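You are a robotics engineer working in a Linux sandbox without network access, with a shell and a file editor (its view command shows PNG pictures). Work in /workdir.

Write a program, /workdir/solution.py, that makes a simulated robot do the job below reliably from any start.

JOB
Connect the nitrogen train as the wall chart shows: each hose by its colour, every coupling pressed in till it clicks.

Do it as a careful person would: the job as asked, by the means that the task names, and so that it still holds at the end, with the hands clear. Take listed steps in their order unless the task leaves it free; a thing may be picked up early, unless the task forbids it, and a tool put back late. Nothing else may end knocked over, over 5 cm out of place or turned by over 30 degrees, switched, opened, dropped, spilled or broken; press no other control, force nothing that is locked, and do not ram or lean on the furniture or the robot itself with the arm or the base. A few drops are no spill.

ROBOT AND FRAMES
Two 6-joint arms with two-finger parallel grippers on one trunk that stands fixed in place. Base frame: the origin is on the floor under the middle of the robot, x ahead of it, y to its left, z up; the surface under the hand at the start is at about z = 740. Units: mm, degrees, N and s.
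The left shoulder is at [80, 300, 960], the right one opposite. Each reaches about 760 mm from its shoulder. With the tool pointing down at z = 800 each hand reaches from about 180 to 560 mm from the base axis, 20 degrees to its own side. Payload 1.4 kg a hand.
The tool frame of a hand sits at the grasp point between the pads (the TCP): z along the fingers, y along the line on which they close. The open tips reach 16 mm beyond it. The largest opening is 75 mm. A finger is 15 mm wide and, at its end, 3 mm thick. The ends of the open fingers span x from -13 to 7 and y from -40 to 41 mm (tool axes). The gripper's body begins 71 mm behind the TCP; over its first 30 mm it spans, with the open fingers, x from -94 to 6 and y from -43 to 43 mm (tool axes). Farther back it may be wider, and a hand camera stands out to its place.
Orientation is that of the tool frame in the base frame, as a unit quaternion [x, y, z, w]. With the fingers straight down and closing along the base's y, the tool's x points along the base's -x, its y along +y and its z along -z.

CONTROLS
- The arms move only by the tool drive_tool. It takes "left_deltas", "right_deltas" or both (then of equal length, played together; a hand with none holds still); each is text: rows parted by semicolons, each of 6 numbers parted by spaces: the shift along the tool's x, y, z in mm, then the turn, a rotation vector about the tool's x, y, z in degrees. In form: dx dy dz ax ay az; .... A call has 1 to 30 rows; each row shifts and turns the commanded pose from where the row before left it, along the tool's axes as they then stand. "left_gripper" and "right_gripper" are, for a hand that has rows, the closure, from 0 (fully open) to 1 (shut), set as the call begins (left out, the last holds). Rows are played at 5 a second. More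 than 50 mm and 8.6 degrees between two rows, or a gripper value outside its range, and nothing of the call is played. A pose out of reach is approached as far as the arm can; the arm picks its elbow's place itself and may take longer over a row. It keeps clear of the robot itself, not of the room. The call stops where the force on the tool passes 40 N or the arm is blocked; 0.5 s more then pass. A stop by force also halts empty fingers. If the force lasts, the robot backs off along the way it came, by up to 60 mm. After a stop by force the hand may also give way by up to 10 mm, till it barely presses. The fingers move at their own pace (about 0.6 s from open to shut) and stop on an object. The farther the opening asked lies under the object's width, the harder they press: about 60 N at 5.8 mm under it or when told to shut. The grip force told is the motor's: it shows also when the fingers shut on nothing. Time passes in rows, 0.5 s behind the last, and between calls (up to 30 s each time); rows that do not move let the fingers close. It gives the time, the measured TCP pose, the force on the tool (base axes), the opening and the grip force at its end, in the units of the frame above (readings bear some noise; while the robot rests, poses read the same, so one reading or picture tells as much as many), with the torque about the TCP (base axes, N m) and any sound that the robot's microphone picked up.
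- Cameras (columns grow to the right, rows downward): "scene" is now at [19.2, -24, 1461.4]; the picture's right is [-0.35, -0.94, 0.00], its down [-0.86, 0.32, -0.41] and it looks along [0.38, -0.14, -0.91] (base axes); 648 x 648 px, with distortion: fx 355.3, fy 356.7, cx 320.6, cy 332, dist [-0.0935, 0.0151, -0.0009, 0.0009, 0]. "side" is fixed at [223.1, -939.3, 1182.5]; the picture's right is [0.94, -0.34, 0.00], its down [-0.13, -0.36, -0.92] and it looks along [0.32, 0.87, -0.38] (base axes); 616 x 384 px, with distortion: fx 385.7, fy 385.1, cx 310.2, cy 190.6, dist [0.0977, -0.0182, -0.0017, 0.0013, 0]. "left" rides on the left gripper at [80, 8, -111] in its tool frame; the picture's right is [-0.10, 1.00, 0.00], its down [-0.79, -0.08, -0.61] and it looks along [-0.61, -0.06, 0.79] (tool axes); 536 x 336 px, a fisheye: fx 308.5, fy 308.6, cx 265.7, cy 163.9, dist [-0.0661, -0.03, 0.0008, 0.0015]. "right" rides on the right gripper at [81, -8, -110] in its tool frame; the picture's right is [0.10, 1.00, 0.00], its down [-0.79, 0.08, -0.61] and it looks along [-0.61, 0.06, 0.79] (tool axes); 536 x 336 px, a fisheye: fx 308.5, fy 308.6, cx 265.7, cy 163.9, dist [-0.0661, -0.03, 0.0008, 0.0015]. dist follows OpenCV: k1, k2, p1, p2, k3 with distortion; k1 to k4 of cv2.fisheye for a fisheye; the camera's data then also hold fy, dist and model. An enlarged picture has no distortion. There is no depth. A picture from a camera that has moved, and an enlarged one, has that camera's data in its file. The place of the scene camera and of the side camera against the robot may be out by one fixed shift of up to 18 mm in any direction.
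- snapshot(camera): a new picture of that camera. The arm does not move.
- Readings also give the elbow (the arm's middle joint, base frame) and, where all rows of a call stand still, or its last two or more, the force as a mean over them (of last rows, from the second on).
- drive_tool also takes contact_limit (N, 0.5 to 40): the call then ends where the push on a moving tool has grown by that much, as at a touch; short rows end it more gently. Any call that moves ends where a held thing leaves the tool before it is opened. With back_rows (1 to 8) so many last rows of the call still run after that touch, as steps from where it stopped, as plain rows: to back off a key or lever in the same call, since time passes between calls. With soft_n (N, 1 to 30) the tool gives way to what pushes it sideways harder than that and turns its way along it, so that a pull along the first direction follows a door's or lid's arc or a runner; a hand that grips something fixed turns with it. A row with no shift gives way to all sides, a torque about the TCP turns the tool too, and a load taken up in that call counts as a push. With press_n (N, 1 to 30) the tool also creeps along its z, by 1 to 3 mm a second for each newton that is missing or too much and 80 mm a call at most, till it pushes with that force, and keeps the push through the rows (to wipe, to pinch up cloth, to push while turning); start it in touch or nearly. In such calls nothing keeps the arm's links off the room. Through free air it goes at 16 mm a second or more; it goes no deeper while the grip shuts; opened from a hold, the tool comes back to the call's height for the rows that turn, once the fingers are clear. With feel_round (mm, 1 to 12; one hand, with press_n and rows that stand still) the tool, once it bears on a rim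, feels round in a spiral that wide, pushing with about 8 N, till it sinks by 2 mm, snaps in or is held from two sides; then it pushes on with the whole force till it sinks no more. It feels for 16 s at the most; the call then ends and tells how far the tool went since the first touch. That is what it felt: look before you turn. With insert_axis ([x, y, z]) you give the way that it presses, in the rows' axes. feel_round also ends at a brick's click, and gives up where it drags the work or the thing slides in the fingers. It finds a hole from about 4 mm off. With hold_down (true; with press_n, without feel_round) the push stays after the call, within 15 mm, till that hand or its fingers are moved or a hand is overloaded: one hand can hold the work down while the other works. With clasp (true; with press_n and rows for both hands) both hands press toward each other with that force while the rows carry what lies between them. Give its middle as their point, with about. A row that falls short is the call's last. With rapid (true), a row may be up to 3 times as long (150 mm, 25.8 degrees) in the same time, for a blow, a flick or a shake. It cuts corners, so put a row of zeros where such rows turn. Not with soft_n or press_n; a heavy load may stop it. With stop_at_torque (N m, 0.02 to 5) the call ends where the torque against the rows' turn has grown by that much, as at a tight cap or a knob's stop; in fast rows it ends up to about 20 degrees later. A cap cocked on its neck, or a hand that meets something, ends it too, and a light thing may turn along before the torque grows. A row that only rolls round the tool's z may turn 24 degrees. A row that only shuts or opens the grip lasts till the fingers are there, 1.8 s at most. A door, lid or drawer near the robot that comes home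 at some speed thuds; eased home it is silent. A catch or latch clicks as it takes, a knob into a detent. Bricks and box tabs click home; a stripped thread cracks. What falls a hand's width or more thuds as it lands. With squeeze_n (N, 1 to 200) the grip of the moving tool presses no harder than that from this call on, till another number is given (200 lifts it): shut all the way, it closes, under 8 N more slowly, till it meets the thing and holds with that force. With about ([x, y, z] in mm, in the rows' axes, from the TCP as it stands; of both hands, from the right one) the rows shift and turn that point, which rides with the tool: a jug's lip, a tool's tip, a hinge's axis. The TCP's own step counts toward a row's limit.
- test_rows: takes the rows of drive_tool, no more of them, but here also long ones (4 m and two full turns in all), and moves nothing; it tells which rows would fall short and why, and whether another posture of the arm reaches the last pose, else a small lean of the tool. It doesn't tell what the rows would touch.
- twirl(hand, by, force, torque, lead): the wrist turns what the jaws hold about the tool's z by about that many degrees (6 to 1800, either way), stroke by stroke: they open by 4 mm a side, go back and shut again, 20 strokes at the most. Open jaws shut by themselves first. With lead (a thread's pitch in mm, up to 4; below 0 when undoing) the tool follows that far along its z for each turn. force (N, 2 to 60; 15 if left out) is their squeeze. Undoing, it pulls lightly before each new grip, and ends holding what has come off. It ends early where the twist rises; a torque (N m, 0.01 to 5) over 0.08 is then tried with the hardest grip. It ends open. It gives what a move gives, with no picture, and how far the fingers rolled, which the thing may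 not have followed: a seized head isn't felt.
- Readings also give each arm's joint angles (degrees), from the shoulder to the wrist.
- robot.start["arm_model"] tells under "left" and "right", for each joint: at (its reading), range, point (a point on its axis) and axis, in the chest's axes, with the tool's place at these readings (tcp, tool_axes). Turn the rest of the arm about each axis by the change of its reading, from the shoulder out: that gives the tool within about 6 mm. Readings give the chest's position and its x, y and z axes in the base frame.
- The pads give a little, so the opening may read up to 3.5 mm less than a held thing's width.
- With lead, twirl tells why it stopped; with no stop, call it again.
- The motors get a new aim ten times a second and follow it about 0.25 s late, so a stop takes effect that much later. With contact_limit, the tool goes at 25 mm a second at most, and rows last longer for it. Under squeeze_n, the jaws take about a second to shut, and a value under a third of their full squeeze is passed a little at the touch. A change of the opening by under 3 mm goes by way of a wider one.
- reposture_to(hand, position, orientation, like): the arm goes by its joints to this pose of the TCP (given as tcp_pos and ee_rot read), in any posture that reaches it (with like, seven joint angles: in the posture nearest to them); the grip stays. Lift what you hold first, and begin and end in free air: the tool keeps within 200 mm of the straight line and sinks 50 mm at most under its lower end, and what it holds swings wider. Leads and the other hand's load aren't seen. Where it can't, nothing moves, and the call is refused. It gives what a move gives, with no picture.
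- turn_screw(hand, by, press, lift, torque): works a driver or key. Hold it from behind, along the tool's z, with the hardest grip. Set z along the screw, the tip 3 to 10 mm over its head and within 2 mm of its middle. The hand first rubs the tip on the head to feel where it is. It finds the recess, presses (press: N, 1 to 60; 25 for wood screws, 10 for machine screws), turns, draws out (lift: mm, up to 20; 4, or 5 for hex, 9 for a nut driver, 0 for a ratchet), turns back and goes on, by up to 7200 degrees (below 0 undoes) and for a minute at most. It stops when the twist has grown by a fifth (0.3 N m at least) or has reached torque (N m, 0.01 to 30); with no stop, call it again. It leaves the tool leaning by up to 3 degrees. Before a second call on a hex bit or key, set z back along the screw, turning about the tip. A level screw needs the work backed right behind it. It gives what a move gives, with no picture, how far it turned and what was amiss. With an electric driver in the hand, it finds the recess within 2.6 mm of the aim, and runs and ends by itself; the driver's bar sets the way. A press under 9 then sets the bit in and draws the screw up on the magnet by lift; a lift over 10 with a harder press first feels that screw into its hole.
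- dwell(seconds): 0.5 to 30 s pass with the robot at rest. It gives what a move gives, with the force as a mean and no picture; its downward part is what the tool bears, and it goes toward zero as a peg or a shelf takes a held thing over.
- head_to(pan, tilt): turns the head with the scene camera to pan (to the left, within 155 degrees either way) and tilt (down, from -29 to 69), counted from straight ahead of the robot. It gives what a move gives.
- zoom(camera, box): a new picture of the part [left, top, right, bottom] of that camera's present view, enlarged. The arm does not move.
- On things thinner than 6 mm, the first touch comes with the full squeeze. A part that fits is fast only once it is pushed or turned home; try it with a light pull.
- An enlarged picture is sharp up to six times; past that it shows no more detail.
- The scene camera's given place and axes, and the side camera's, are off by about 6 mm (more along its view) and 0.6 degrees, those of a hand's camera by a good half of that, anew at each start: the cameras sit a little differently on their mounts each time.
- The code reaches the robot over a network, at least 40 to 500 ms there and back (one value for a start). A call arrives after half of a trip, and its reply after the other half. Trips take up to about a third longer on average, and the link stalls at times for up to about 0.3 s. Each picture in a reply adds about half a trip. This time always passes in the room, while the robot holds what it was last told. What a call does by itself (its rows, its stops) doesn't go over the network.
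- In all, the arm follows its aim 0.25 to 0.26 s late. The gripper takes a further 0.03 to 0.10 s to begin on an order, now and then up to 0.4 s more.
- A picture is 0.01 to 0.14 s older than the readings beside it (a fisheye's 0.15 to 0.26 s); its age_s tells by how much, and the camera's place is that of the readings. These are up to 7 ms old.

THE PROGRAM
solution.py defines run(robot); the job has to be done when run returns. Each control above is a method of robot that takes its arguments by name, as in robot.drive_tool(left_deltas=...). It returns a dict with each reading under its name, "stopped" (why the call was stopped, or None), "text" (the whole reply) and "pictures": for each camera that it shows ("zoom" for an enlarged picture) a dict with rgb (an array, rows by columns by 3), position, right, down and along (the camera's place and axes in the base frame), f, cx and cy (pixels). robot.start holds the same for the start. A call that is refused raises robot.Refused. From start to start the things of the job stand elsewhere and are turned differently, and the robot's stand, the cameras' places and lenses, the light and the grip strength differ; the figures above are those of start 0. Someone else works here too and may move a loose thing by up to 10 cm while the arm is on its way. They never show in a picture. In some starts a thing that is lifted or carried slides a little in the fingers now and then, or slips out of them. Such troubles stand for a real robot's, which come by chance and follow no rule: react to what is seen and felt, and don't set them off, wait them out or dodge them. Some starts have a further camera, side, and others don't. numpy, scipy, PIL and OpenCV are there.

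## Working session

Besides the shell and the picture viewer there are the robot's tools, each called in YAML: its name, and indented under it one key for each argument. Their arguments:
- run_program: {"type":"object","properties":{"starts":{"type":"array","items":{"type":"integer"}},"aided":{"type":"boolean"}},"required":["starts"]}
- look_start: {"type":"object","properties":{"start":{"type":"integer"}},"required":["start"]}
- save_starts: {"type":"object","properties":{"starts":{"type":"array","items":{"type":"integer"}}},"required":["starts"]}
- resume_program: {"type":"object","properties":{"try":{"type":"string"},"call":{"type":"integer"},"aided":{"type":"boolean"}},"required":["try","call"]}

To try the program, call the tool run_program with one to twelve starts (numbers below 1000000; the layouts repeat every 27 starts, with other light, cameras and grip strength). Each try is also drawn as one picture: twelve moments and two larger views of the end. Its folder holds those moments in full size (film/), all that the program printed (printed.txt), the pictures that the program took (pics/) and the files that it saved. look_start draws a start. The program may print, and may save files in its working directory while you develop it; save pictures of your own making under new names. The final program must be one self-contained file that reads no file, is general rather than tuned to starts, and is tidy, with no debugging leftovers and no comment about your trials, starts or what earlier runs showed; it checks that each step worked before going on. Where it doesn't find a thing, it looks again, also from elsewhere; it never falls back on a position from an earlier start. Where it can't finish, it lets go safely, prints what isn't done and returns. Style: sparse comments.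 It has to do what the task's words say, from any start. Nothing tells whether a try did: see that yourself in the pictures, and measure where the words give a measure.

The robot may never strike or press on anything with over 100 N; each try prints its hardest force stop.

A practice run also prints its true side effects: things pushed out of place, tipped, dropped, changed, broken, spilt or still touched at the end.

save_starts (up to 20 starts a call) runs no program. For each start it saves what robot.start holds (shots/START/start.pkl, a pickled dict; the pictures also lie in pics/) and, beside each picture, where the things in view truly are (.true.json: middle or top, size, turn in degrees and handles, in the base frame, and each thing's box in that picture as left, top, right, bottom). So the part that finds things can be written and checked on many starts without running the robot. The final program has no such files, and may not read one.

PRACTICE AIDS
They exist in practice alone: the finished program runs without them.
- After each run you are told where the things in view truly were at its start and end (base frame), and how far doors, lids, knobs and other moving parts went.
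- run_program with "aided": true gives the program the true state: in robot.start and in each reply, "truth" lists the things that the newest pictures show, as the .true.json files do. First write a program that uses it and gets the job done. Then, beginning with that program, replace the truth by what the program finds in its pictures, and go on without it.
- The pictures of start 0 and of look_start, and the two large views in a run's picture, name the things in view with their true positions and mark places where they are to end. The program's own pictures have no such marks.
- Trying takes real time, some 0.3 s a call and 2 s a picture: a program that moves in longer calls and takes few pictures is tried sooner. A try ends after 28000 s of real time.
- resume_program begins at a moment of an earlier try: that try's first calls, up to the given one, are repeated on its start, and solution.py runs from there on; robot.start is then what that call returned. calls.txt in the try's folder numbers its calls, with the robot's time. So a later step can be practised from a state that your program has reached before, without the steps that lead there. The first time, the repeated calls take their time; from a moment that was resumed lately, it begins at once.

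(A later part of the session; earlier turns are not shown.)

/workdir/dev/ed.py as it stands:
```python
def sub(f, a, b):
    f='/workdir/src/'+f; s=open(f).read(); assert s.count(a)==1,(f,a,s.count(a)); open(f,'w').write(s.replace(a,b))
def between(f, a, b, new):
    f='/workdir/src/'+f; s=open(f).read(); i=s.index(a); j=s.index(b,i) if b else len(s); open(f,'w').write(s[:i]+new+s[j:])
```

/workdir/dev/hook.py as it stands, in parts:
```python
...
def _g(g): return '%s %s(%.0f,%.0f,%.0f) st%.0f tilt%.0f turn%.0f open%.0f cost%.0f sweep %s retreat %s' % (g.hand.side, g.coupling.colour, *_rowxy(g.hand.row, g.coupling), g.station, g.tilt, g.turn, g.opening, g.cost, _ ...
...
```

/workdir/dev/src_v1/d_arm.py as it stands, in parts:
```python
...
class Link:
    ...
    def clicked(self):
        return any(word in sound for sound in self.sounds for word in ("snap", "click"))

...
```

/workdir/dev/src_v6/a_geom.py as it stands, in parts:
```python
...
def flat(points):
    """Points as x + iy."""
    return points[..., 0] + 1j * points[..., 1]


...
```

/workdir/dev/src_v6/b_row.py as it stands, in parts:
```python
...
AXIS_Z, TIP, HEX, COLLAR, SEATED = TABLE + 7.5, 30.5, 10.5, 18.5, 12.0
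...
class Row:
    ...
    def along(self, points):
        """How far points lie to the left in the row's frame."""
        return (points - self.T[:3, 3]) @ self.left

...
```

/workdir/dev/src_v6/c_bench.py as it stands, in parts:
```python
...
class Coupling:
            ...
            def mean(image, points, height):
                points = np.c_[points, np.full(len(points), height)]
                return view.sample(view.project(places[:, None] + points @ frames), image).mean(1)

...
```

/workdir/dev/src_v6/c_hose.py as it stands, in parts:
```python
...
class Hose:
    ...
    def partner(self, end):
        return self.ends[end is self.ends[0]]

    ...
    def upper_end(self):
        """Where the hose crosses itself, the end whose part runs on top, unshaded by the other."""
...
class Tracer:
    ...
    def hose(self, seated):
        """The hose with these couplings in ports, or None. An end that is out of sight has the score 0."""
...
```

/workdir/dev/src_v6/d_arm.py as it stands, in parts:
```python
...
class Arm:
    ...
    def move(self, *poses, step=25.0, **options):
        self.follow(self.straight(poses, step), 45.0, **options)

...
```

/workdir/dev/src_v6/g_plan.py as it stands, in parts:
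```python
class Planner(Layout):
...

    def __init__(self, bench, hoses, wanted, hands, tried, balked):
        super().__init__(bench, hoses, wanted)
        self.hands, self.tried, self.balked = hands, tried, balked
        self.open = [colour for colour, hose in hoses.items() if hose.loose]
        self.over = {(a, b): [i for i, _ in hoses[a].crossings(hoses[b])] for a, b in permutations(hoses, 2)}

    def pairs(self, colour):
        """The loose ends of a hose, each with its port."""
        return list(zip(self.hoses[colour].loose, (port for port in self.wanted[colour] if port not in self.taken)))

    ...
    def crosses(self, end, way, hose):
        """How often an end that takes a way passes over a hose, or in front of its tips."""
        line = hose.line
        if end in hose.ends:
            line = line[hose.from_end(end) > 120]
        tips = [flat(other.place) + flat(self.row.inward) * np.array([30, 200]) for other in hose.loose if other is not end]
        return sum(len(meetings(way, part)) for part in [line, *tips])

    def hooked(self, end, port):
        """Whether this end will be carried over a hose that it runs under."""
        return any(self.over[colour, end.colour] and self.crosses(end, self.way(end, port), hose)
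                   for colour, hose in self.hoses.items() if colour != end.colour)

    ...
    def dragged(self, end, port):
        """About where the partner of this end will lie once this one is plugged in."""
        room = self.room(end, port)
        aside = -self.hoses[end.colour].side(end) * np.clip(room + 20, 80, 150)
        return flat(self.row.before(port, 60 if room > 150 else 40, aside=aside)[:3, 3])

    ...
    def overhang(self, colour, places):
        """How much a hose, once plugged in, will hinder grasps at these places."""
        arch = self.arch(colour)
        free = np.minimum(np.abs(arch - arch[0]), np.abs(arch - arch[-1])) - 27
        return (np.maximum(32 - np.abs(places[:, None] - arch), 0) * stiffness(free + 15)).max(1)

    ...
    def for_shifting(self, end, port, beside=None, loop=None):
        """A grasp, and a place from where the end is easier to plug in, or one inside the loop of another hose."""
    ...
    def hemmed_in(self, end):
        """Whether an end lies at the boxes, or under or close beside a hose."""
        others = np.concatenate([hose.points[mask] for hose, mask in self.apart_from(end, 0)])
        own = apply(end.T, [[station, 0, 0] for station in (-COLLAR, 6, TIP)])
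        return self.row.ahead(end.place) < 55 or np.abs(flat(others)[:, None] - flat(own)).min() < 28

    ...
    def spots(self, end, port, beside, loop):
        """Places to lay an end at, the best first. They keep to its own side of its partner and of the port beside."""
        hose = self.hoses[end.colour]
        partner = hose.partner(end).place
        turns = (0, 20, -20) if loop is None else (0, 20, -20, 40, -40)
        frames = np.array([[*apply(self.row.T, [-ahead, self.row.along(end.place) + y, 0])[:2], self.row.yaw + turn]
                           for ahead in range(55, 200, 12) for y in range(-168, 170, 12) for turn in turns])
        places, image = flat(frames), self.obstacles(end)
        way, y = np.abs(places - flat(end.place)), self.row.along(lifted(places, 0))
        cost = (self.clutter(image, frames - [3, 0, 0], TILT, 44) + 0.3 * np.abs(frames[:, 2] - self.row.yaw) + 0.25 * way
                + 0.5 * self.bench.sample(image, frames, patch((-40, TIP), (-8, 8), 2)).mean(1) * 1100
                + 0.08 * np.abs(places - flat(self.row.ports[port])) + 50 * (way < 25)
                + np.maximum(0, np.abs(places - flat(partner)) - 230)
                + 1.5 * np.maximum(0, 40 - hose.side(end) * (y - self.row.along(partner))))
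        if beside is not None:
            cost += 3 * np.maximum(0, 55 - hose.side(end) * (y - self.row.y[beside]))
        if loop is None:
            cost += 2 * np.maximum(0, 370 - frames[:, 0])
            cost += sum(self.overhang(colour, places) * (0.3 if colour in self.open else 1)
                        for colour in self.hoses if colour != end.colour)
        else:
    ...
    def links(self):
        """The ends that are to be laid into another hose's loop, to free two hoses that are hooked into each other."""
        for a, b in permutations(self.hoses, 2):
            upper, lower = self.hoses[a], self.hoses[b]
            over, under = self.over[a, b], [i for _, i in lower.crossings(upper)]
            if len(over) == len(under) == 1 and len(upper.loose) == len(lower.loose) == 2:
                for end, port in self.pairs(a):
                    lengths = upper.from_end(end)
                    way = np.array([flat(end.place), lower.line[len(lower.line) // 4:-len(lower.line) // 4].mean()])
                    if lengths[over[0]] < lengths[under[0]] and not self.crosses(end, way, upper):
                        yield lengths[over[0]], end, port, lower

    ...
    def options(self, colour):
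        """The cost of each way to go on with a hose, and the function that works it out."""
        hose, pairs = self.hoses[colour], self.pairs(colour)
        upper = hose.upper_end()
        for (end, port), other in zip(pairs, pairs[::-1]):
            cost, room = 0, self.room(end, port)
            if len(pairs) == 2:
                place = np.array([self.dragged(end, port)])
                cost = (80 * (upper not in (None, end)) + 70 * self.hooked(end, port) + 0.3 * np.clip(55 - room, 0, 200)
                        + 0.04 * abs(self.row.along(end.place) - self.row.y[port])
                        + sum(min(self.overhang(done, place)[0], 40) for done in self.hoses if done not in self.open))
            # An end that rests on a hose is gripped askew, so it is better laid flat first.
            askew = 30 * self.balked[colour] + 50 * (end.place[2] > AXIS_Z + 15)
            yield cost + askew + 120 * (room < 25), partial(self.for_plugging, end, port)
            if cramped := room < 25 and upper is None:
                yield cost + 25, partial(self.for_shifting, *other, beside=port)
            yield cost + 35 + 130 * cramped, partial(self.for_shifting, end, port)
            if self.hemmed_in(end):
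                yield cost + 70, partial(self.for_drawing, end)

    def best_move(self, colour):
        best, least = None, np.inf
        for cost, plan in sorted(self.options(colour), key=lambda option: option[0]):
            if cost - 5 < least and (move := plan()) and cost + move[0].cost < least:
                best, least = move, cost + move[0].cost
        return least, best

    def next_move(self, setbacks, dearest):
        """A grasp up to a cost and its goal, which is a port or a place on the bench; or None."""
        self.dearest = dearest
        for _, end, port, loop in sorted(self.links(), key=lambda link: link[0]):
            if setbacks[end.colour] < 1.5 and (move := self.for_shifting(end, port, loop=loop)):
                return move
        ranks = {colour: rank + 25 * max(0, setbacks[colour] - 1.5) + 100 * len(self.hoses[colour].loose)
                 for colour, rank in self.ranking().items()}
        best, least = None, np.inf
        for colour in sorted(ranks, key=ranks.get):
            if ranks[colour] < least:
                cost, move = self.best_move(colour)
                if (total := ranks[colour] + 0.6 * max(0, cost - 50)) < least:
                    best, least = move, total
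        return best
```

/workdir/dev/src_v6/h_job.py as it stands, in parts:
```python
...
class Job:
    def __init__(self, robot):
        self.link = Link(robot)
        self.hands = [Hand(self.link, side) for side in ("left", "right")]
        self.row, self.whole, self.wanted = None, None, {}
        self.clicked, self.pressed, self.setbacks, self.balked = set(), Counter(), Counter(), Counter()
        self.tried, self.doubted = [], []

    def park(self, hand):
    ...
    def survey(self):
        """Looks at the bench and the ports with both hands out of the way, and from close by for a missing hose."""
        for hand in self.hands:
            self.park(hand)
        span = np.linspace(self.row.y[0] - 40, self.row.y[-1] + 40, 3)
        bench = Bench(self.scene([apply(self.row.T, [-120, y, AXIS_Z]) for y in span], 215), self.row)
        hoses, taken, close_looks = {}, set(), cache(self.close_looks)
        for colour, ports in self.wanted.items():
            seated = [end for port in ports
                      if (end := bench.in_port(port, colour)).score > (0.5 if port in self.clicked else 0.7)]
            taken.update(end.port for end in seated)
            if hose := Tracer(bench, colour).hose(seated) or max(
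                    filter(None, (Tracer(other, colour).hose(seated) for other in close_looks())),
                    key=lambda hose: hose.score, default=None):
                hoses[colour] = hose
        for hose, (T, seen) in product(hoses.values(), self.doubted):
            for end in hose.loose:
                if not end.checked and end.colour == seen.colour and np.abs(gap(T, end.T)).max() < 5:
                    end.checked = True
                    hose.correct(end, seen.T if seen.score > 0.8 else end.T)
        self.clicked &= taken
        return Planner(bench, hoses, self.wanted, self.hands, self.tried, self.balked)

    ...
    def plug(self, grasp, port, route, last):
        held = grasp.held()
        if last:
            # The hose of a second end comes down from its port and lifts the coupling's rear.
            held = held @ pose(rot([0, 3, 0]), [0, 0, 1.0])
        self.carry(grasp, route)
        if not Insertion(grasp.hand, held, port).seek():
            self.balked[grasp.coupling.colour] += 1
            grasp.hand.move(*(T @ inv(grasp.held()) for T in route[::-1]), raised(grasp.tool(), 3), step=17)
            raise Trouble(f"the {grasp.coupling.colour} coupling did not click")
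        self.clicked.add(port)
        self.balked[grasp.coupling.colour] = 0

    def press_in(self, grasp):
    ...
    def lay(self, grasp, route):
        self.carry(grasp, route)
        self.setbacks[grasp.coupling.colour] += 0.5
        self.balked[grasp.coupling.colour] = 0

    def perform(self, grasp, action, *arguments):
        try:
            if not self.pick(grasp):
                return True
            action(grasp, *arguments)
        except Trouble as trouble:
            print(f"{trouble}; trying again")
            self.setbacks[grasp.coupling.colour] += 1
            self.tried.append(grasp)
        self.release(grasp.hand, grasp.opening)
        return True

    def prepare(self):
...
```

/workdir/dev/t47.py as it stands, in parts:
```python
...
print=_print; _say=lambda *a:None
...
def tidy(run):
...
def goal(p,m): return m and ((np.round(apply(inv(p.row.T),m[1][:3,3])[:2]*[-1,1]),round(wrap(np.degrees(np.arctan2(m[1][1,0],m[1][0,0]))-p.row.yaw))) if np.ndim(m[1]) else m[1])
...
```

```bash
cd /workdir && python3 - <<'E'
exec(open('/workdir/dev/ed.py').read())
sub('g_plan.py',"""hands, tried, balked):
        super().__init__(bench, hoses, wanted)
        self.hands, self.tried, self.balked = hands, tried, balked
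""","""hands, tried, balked, laid):
        super().__init__(bench, hoses, wanted)
        self.hands, self.tried, self.balked = hands, tried, balked
        self.stalled = {colour: max(0, laid[colour] - 2) for colour in hoses}
""")
sub('g_plan.py',"""+ 0.08 * np.abs(places - flat(self.row.ports[port])) + 50 * (way < 25)
""","""+ 0.08 * np.abs(places - flat(self.row.ports[port])) + (50 + 25 * stalled) * (way < 25 + 20 * (stalled % 5))
""")
sub('g_plan.py',"""        partner = hose.partner(end).place
        turns =""","""        partner, stalled = hose.partner(end).place, self.stalled[end.colour]
        turns =""")
sub('g_plan.py',"""                    way = np.array([flat(end.place), lower.line[len(lower.line) // 4:-len(lower.line) // 4].mean()])
                    if lengths[over[0]] < lengths[under[0]] and not self.crosses(end, way, upper):
""","""                    if lengths[over[0]] < lengths[under[0]]:
""")
sub('g_plan.py',"""            if setbacks[end.colour] < 1.5 and (move := self.for_shifting(end, port, loop=loop)):
                return move
""","""            if setbacks[end.colour] < 1.5 and (move := self.for_shifting(end, port, loop=loop)):
                if not self.crosses(end, flat(np.array([end.place, move[1][:3, 3]])), self.hoses[end.colour]):
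                    return move
""")
between('g_plan.py',"        upper = hose.upper_end()\n        for (end, port), other","    def best_move",'''        upper, weary = hose.upper_end(), 20 * self.stalled[colour]
        for (end, port), other in zip(pairs, pairs[::-1]):
            cost, twists = 0, False
            if len(pairs) == 2:
                place, room = np.array([self.dragged(end, port)]), self.room(end, port)
                cost = (80 * (upper not in (None, end)) + 70 * self.hooked(end, port) + 0.3 * np.clip(55 - room, 0, 200)
                        + 0.04 * abs(self.row.along(end.place) - self.row.y[port])
                        + sum(min(self.overhang(done, place)[0], 40) for done in self.hoses if done not in self.open))
                twists = room < 25
            # An end that rests on a hose is gripped askew, so it is better laid flat first.
            askew = 30 * self.balked[colour] + 50 * (end.place[2] > AXIS_Z + 15)
            yield cost + askew + 120 * twists, partial(self.for_plugging, end, port)
            if cramped := twists and upper is None:
                yield cost + weary + 25, partial(self.for_shifting, *other, beside=port)
            yield cost + weary + 35 + 130 * cramped, partial(self.for_shifting, end, port)
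            if self.hemmed_in(end):
                yield cost + weary + 70, partial(self.for_drawing, end)

''')
sub('h_job.py',"""        self.clicked, self.pressed, self.setbacks, self.balked = set(), Counter(), Counter(), Counter()
        self.tried, self.doubted = [], []
""","""        self.pressed, self.setbacks, self.balked, self.laid = Counter(), Counter(), Counter(), Counter()
        self.clicked, self.tried, self.doubted = set(), [], []
""")
sub('h_job.py',"self.tried, self.balked)","self.tried, self.balked, self.laid)")
sub('h_job.py',"""        self.clicked.add(port)
        self.balked[grasp.coupling.colour] = 0
""","""        self.clicked.add(port)
        self.balked[grasp.coupling.colour] = self.laid[grasp.coupling.colour] = 0
""")
sub('h_job.py',"""        self.setbacks[grasp.coupling.colour] += 0.5
""","""        self.tried.append(grasp)
        self.laid[grasp.coupling.colour] += 1
        self.setbacks[grasp.coupling.colour] += 0.5
""")
E
cat > dev/t49.py <<'E'
import sys; sys.argv=sys.argv[:1]
exec(open('/workdir/dev/t47.py').read())
for run,k in (('049_start1019',1),('049_start1016',1),('049_start1021',1),('049_start1021',2),('049_start1017',1),('048_start544',1),('049_start1022',1)):
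    job,p=tidy(run)(k); m=p.next_move(Counter(),150); print(run,k,_g(m[0]),goal(p,m))
job,p=tidy('049_start1019')(15)
for n in range(8):
    p.stalled['green']=max(0,n-2); m=p.next_move(Counter(),150); print(n,_g(m[0]),goal(p,m)); p.tried.append(m[0])
E
python3 dev/t49.py 2>&1 | cut -c1-200
```

```text
049_start1019 1 right green(53,-366,36) st-3 tilt44 turn0 open32 cost-3 sweep None retreat (0,0) (array([  55., -522.]), 0)
049_start1016 1 right yellow(79,-431,-6) st-3 tilt44 turn0 open25 cost3 sweep None retreat (0,0) (array([  55., -323.]), 0)
049_start1021 1 right black(86,-555,-21) st-3 tilt44 turn0 open32 cost-4 sweep None retreat (0,0) (array([ 127., -471.]), 0)
049_start1021 2 right green(41,-388,1) st-3 tilt44 turn0 open32 cost-1 sweep None retreat (0,0) (array([ 163., -448.]), 0)
049_start1017 1 right yellow(70,-478,27) st-3 tilt44 turn0 open32 cost-3 sweep None retreat (0,0) (array([ 115., -586.]), 40)
048_start544 1 left green(130,-276,-42) st-3 tilt44 turn0 open32 cost-1 sweep None retreat (0,0) (array([  79., -132.]), 0)
049_start1022 1 right green(47,-398,15) st-3 tilt44 turn0 open32 cost-2 sweep None retreat (0,0) (array([ 115., -434.]), -20)
0 right green(42,-317,16) st-26 tilt44 turn0 open22 cost7 sweep None retreat (0,0) (array([  67., -329.]), 0)
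1 right green(42,-317,16) st-45 tilt44 turn0 open22 cost15 sweep None retreat (0,0) (array([  67., -329.]), 0)
2 right green(42,-317,16) st-26 tilt30 turn20 open22 cost27 sweep None retreat (0,0) (array([  67., -329.]), 0)
3 right green(42,-317,16) st-26 tilt30 turn-20 open22 cost28 sweep None retreat (0,0) (array([  91., -329.]), 0)
4 right green(42,-317,16) st-45 tilt30 turn-20 open22 cost35 sweep None retreat (0,0) (array([ 103., -341.]), 0)
5 right green(42,-317,16) st-45 tilt30 turn20 open22 cost37 sweep None retreat (0,0) (array([ 115., -269.]), 0)
6 left green(42,-317,16) st-26 tilt44 turn0 open22 cost45 sweep None retreat (0,0) (array([ 139., -269.]), 0)
7 left green(42,-317,16) st-45 tilt30 turn0 open22 cost52 sweep None retreat (0,0) (array([  67., -329.]), 0)
```

```bash
cd /workdir && cat build.sh && cat dev/hook.py && wc -l src/*.py && md5sum solution.py && diff -r dev/src_v6 src
```

```text
#!/bin/sh
cd /workdir; cat src/*.py > solution.py; [ "$1" = dev ] && cat dev/hook.py >> solution.py; python3 -m pyflakes solution.py 2>/dev/null; python3 -c "import ast;ast.parse(open('/workdir/solution.py').read())"


# ---- dev logging ----
import pickle, time, os, sys
np.set_printoptions(precision=1, suppress=True, linewidth=200)
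DEV = dict(truth=[], n=0, shots=[], job=None, off=np.zeros(3), benches=[], notes=[])
def _true(colour, near):
    c = [t for t in DEV['truth'] if t['name'] == colour + ' coupling']
    if not c: return None
    t = min(c, key=lambda t: np.linalg.norm(np.array(t['centre']) + DEV['off'] - near))
    return np.r_[np.array(t['centre']) + DEV['off'], wrap(t['yaw'] + 90), t['tilt'] - 90]
LOG = open('log.txt', 'w', buffering=1)
_print = print
def print(*a, **k): _print(*a, file=LOG)
def _say(*a): print('[%d %.0fs]' % (DEV['n'], DEV['job'].link.now['time']), *a)
def _wrap(cls, name, after=None, before=None):
    f = getattr(cls, name)
    def g(self, *a, **k):
        if before: before(self, *a, **k)
        n = DEV['n']; r = f(self, *a, **k); DEV['calls'] = DEV['n'] - n
        if after: after(self, r, *a, **k)
        return r
    setattr(cls, name, g)
def _call(self, r, name, **k):
    DEV['n'] += 1
    if r.get('truth'): DEV['truth'] = r['truth']
    if r.get('stopped') or 'out of reach' in r['text'] and name != 'test_rows' or r.get('heard') not in (None, '', 'snap'):
        _say('  !', r.get('heard'), r.get('stopped'), [v for k, v in r.items() if 'out of reach' in k])
def _state(self, *a, **k):
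    j = DEV['job']
    hands = [{a: (list(b) if isinstance(b, list) else b) for a, b in h.__dict__.items() if a not in ('link', 'row', 'whole')} for h in j.hands]
    g = DEV.get('g')
    DEV.setdefault('states', {})[DEV['n']] = dict(hands=hands, row=j.row and dict(j.row.__dict__), off=DEV['off'],
        job={a: (b.copy() if hasattr(b, 'copy') else b) for a, b in j.__dict__.items() if a not in ('link', 'hands', 'row', 'whole', 'tried', 'doubted')},
        whole=getattr(j, 'whole', None) and j.whole.__dict__,
        g=g and dict(g.__dict__, hand=g.hand.side, coupling=dict(g.coupling.__dict__)))
def _make(cls, d):
    o = cls.__new__(cls); o.__dict__.update(d); return o
def restore(robot, run, n):
    st = pickle.load(open('/workdir/shots/%d/start.pkl' % (int(run.split('start')[1]) % 27), 'rb'))
    S = pickle.load(open('/workdir/runs/%s/states.pkl' % run, 'rb'))[n]
    now = robot.start; job = DEV['job'] = Job(type('R', (), dict(start=st, Refused=KeyError))); job.link.robot, job.link.now = robot, now
    job.__dict__.update(S['job']); job.row = _make(Row, S['row']); job.whole = _make(View, S['whole']); DEV['n'] = n; DEV['off'] = S['off']; DEV['benches'].append(0)
    DEV['truth'] = now.get('truth', [])
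    for h, d in zip(job.hands, S['hands']): h.__dict__.update(d); h.row = job.row
    if S['g']: DEV['g'] = _make(Grasp, dict(S['g'], hand=job.hands[S['g']['hand'] == 'right'], coupling=_make(Coupling, S['g']['coupling'])))
    return job
_wrap(Link, '__call__', _call, _state)
def _rowxy(row, c): x, y, _ = apply(inv(row.T), c.place); return -x, y, wrap(c.heading - row.yaw)
def draw(p, g=None, route=()):
    im = p.bench.image.copy(); px = lambda P: np.int32(16 * p.bench.pixels(P))
    for h in p.hoses.values():
        for q in px(h.line)[::2]: cv2.circle(im, tuple(map(int, q)), 12, (255, 255, 255), -1, cv2.LINE_AA, 4)
    if g:
        P = flat(np.array([g.frame[:3, 3]] + [T[:3, 3] for T in route]))
        cv2.polylines(im, [px(P)], False, (255, 0, 255), 1, cv2.LINE_AA, 4); cv2.circle(im, tuple(map(int, px(P)[0])), 160, (255, 0, 255), 1, cv2.LINE_AA, 4)
        if len(route): cv2.polylines(im, [px(flat(apply(route[-1], [[-18, 0, 0], [30, 0, 0]])))], False, (0, 255, 255), 2, cv2.LINE_AA, 4)
        if g.sweep is not None: cv2.polylines(im, [px(flat(apply(g.frame, [[0, 0, 0], [g.sweep.real, g.sweep.imag, 0]])))], False, (255, 128, 0), 2, cv2.LINE_AA, 4)
    return im
def _bench(g=None, route=()):
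    im = draw(DEV['p'], g, route); cv2.putText(im, str(len(DEV['benches'])), (130, 325), 0, 0.9, (255, 255, 0), 2)
    cv2.imwrite('bench%02d.jpg' % len(DEV['benches']), im[..., ::-1])
def _survey(self, p, *a):
    ends = [c for h in p.hoses.values() for c in h.ends]; loose = [c for c in ends if c.port is None]
    if not DEV['benches'] and DEV['truth']:
        for _ in range(2):
            DEV['off'][:2] += np.median([(c.place + 6 * c.T[:3, 0] - _true(c.colour, c.place)[:3])[:2] for c in loose], 0)
    DEV['benches'].append(0); DEV['p'] = p; _bench()
    _say('SURVEY', len(DEV['benches']), ' '.join('%s(%.0f,%.0f,%.0f%s)' % (c.colour[:3], *_rowxy(self.row, c), '|%.2f' % c.score if c.score < 0.8 else '') for c in loose),
         ' '.join('%d:%.1f' % (c.port, self.row.depth(c.T)) + ('|%.2f' % c.score if c.score < 0.75 else '') for c in ends if c.port is not None),
         'MISSING %s' % (set(self.wanted) - set(p.hoses)) if len(p.hoses) < 5 else '')
_wrap(Job, 'survey', _survey)
def _c(z): return 'None' if z is None else '(%.0f,%.0f)' % (z.real, z.imag)
def _g(g): return '%s %s(%.0f,%.0f,%.0f) st%.0f tilt%.0f turn%.0f open%.0f cost%.0f sweep %s retreat %s' % (g.hand.side, g.coupling.colour, *_rowxy(g.hand.row, g.coupling), g.station, g.tilt, g.turn, g.opening, g.cost, _c(g.sweep), _c(g.retreat))
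def _perform(self, g, action, *a):
    route = next((x for x in a if isinstance(x, list)), ()); DEV['g'] = g; _bench(g, route); DEV['pull'] = []; DEV['pr'] = []
    name = 'LAY' if action.__name__ == 'lay' else 'PLUG' if a else 'PRESS'; DEV['notes'].append(name)
    _say(name, _g(g), *[x for x in a if not isinstance(x, list)], 'route', len(route))
_wrap(Job, 'perform', before=_perform)
def _inhand(hand):
    g = DEV['g']; B = hand.tool() @ g.held(); t = _true(g.coupling.colour, B[:3, 3])
    if t is None: return ''
    return 'true-nom', inv(B)[:3, :3] @ (t[:3] - apply(B, [6, 0, 0])), 'yaw %.0f pitch %.0f' % (wrap(t[3] - np.degrees(np.arctan2(B[1, 0], B[0, 0]))), -t[4] - np.degrees(np.arcsin(B[2, 0])))
def _settle(self, miss, T, tol, point=(0, 0, 0), **k):
    DEV['miss'] = miss
    if np.any(np.abs(miss) > 2 * np.array(tol)): _say('   settle', DEV['calls'], miss, 'load', self.load)
_wrap(Arm, 'settle', _settle)
_wrap(Arm, 'grip', lambda self, w, o, **k: o == 0 and _say('   grip', w, 'miss', DEV['miss'], *_inhand(self)))
_wrap(Arm, 'weigh', lambda self, r: DEV.setdefault('pull', []).append(self.pull))
_haul = Arm.haul
def haul(self, *a):
    DEV['pull'] = []
    try: _haul(self, *a)
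    finally: _say('   haul', np.array(DEV['pull']), *_inhand(self))
Arm.haul = haul
def _press(self, r, *stages):
    DEV['pr'].append('%.0fN:%.1f' % (max(F for T, F in stages), r))
_wrap(Insertion, 'push', _press)
def _probe(self, r):
    tried = r[0]
    _say('   probe', self.port, '%.1f,%.1f -> %.1f,%.1f' % (self.offset.real, self.offset.imag, tried.real, tried.imag), ' '.join(DEV['pr']), 'pull %.1f' % DEV['p0'], *DEV['h0'], 'SNAP' * self.hand.link.heard('snap')); DEV['pr'] = []
def _p0(self): DEV['p0'] = self.hand.pull; DEV['h0'] = _inhand(self.hand)
_wrap(Insertion, 'probe', _probe, _p0)
_wrap(Job, 'press_in', lambda self, r, g: _say('   pressed', ' '.join(DEV['pr']), self.link.sounds))
def _seen(self, c, view, eye):
    d = gap(np.eye(4), inv(self.T) @ c.T)[[0, 1, 2, 5]]
    if c.score < 0.75 or np.any(np.abs(d) > [4, 2.5, 4, 6]): _say('   seen %.2f' % c.score, d)
_wrap(Coupling, 'seen_in', _seen)
_wrap(Hand, 'calibrate', lambda self, ok, shots: _say('calib', self.side, ok, len(shots), [len(s[0]) for s in self.sightings], self.errors))
_wrap(Hand, 'locate', lambda self, v: np.abs(self.local).max() > 2.5 and _say('   locate', len(self.sightings[-1][0]), self.local))
def finish(job, t):
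    sys.stdout.flush(); pickle.dump(DEV['states'], open('states.pkl', 'wb'))
    for f in (_say, _print): f('clicked', len(job.clicked), 'setbacks', {k: v for k, v in job.setbacks.items() if v}, 'steps', len(DEV['notes']), 'real', round(time.time() - t))
_run = run
_wrap(Job, '__init__', lambda self, r, *a: DEV.update(job=self))
def run(robot):
    t = time.time()
    try: _run(robot)
    finally: finish(DEV['job'], t)
def _depths(self, p):
    if not self.undone() and DEV['truth']:
        T = [t for t in DEV['truth'] if 'coupling' in t['name']]
        _say('TRUE', ' '.join('%.0f' % t['centre'][0] for t in sorted(T, key=lambda t: -t['centre'][1])))
_wrap(Job, 'survey', _depths)
  143 src/a_geom.py
   88 src/b_row.py
  172 src/c_bench.py
   59 src/c_chart.py
  156 src/c_hose.py
  264 src/d_arm.py
  109 src/e_hand.py
  169 src/f_grasp.py
  260 src/g_plan.py
   79 src/g_plug.py
  282 src/h_job.py
 1781 total
3510574b33d07fbdd4bb6f98cfe15454  solution.py
diff -r dev/src_v6/g_plan.py src/g_plan.py
6c6
<     def __init__(self, bench, hoses, wanted, hands, tried, balked):
---
>     def __init__(self, bench, hoses, wanted, hands, tried, balked, laid):
8a9
>         self.stalled = {colour: max(0, laid[colour] - 2) for colour in hoses}
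137c138
<         partner = hose.partner(end).place
---
>         partner, stalled = hose.partner(end).place, self.stalled[end.colour]
145c146
<                 + 0.08 * np.abs(places - flat(self.row.ports[port])) + 50 * (way < 25)
---
>                 + 0.08 * np.abs(places - flat(self.row.ports[port])) + (50 + 25 * stalled) * (way < 25 + 20 * (stalled % 5))
176,177c177
<                     way = np.array([flat(end.place), lower.line[len(lower.line) // 4:-len(lower.line) // 4].mean()])
<                     if lengths[over[0]] < lengths[under[0]] and not self.crosses(end, way, upper):
---
>                     if lengths[over[0]] < lengths[under[0]]:
220c220
<         upper = hose.upper_end()
---
>         upper, weary = hose.upper_end(), 20 * self.stalled[colour]
222c222
<             cost, room = 0, self.room(end, port)
---
>             cost, twists = 0, False
224c224
<                 place = np.array([self.dragged(end, port)])
---
>                 place, room = np.array([self.dragged(end, port)]), self.room(end, port)
227a228
>                 twists = room < 25
230,233c231,234
<             yield cost + askew + 120 * (room < 25), partial(self.for_plugging, end, port)
<             if cramped := room < 25 and upper is None:
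<                 yield cost + 25, partial(self.for_shifting, *other, beside=port)
<             yield cost + 35 + 130 * cramped, partial(self.for_shifting, end, port)
---
>             yield cost + askew + 120 * twists, partial(self.for_plugging, end, port)
>             if cramped := twists and upper is None:
>                 yield cost + weary + 25, partial(self.for_shifting, *other, beside=port)
>             yield cost + weary + 35 + 130 * cramped, partial(self.for_shifting, end, port)
235c236
<                 yield cost + 70, partial(self.for_drawing, end)
---
>                 yield cost + weary + 70, partial(self.for_drawing, end)
249c250,251
<                 return move
---
>                 if not self.crosses(end, flat(np.array([end.place, move[1][:3, 3]])), self.hoses[end.colour]):
>                     return move
diff -r dev/src_v6/h_job.py src/h_job.py
12,13c12,13
<         self.clicked, self.pressed, self.setbacks, self.balked = set(), Counter(), Counter(), Counter()
<         self.tried, self.doubted = [], []
---
>         self.pressed, self.setbacks, self.balked, self.laid = Counter(), Counter(), Counter(), Counter()
>         self.clicked, self.tried, self.doubted = set(), [], []
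115c115
<         return Planner(bench, hoses, self.wanted, self.hands, self.tried, self.balked)
---
>         return Planner(bench, hoses, self.wanted, self.hands, self.tried, self.balked, self.laid)
170c170
<         self.balked[grasp.coupling.colour] = 0
---
>         self.balked[grasp.coupling.colour] = self.laid[grasp.coupling.colour] = 0
216a217,218
>         self.tried.append(grasp)
>         self.laid[grasp.coupling.colour] += 1
```

```bash
cd /workdir; ls; ls dev
```

```text
build.sh
dev
last.sh
log.sh
m1.py
mont.py
pics
runs
sheet.py
shots
show.sh
solution.py
src
start0
v
x.sh
base.py
confirm.pkl
e1.py
e2.py
e3.py
e4.py
e5.py
e6.py
e7.py
e8.py
ed.py
hook.py
io.py
solution_043.py
solution_049.py
src_v1
src_v2
src_v3
src_v4
src_v5
src_v6
stiff.py
t1.py
t10.py
t11.py
t12.py
t13.py
t14.py
t15.py
t16.py
t17.py
t18.py
t2.pkl
t2.py
t20.py
t21.py
t22.py
t23.py
t24.py
t25.py
t26.py
t27.py
t28.py
t29.py
t3.py
t30.py
t31.py
t32.py
t33.py
t34.py
t35.py
t36.py
t37.py
t38.py
t39.py
t4.py
t40.py
t41.py
t42.py
t43.py
t44.py
t45.py
t46.py
t47.py
t48.py
t49.py
t5.py
t6.py
t7.py
t8.py
t9.py
tips.pkl
tips_old.pkl
x1.py
x10.py
x2.py
x3.py
x4.py
x5.py
x6.py
x9.py
xlib.py
```

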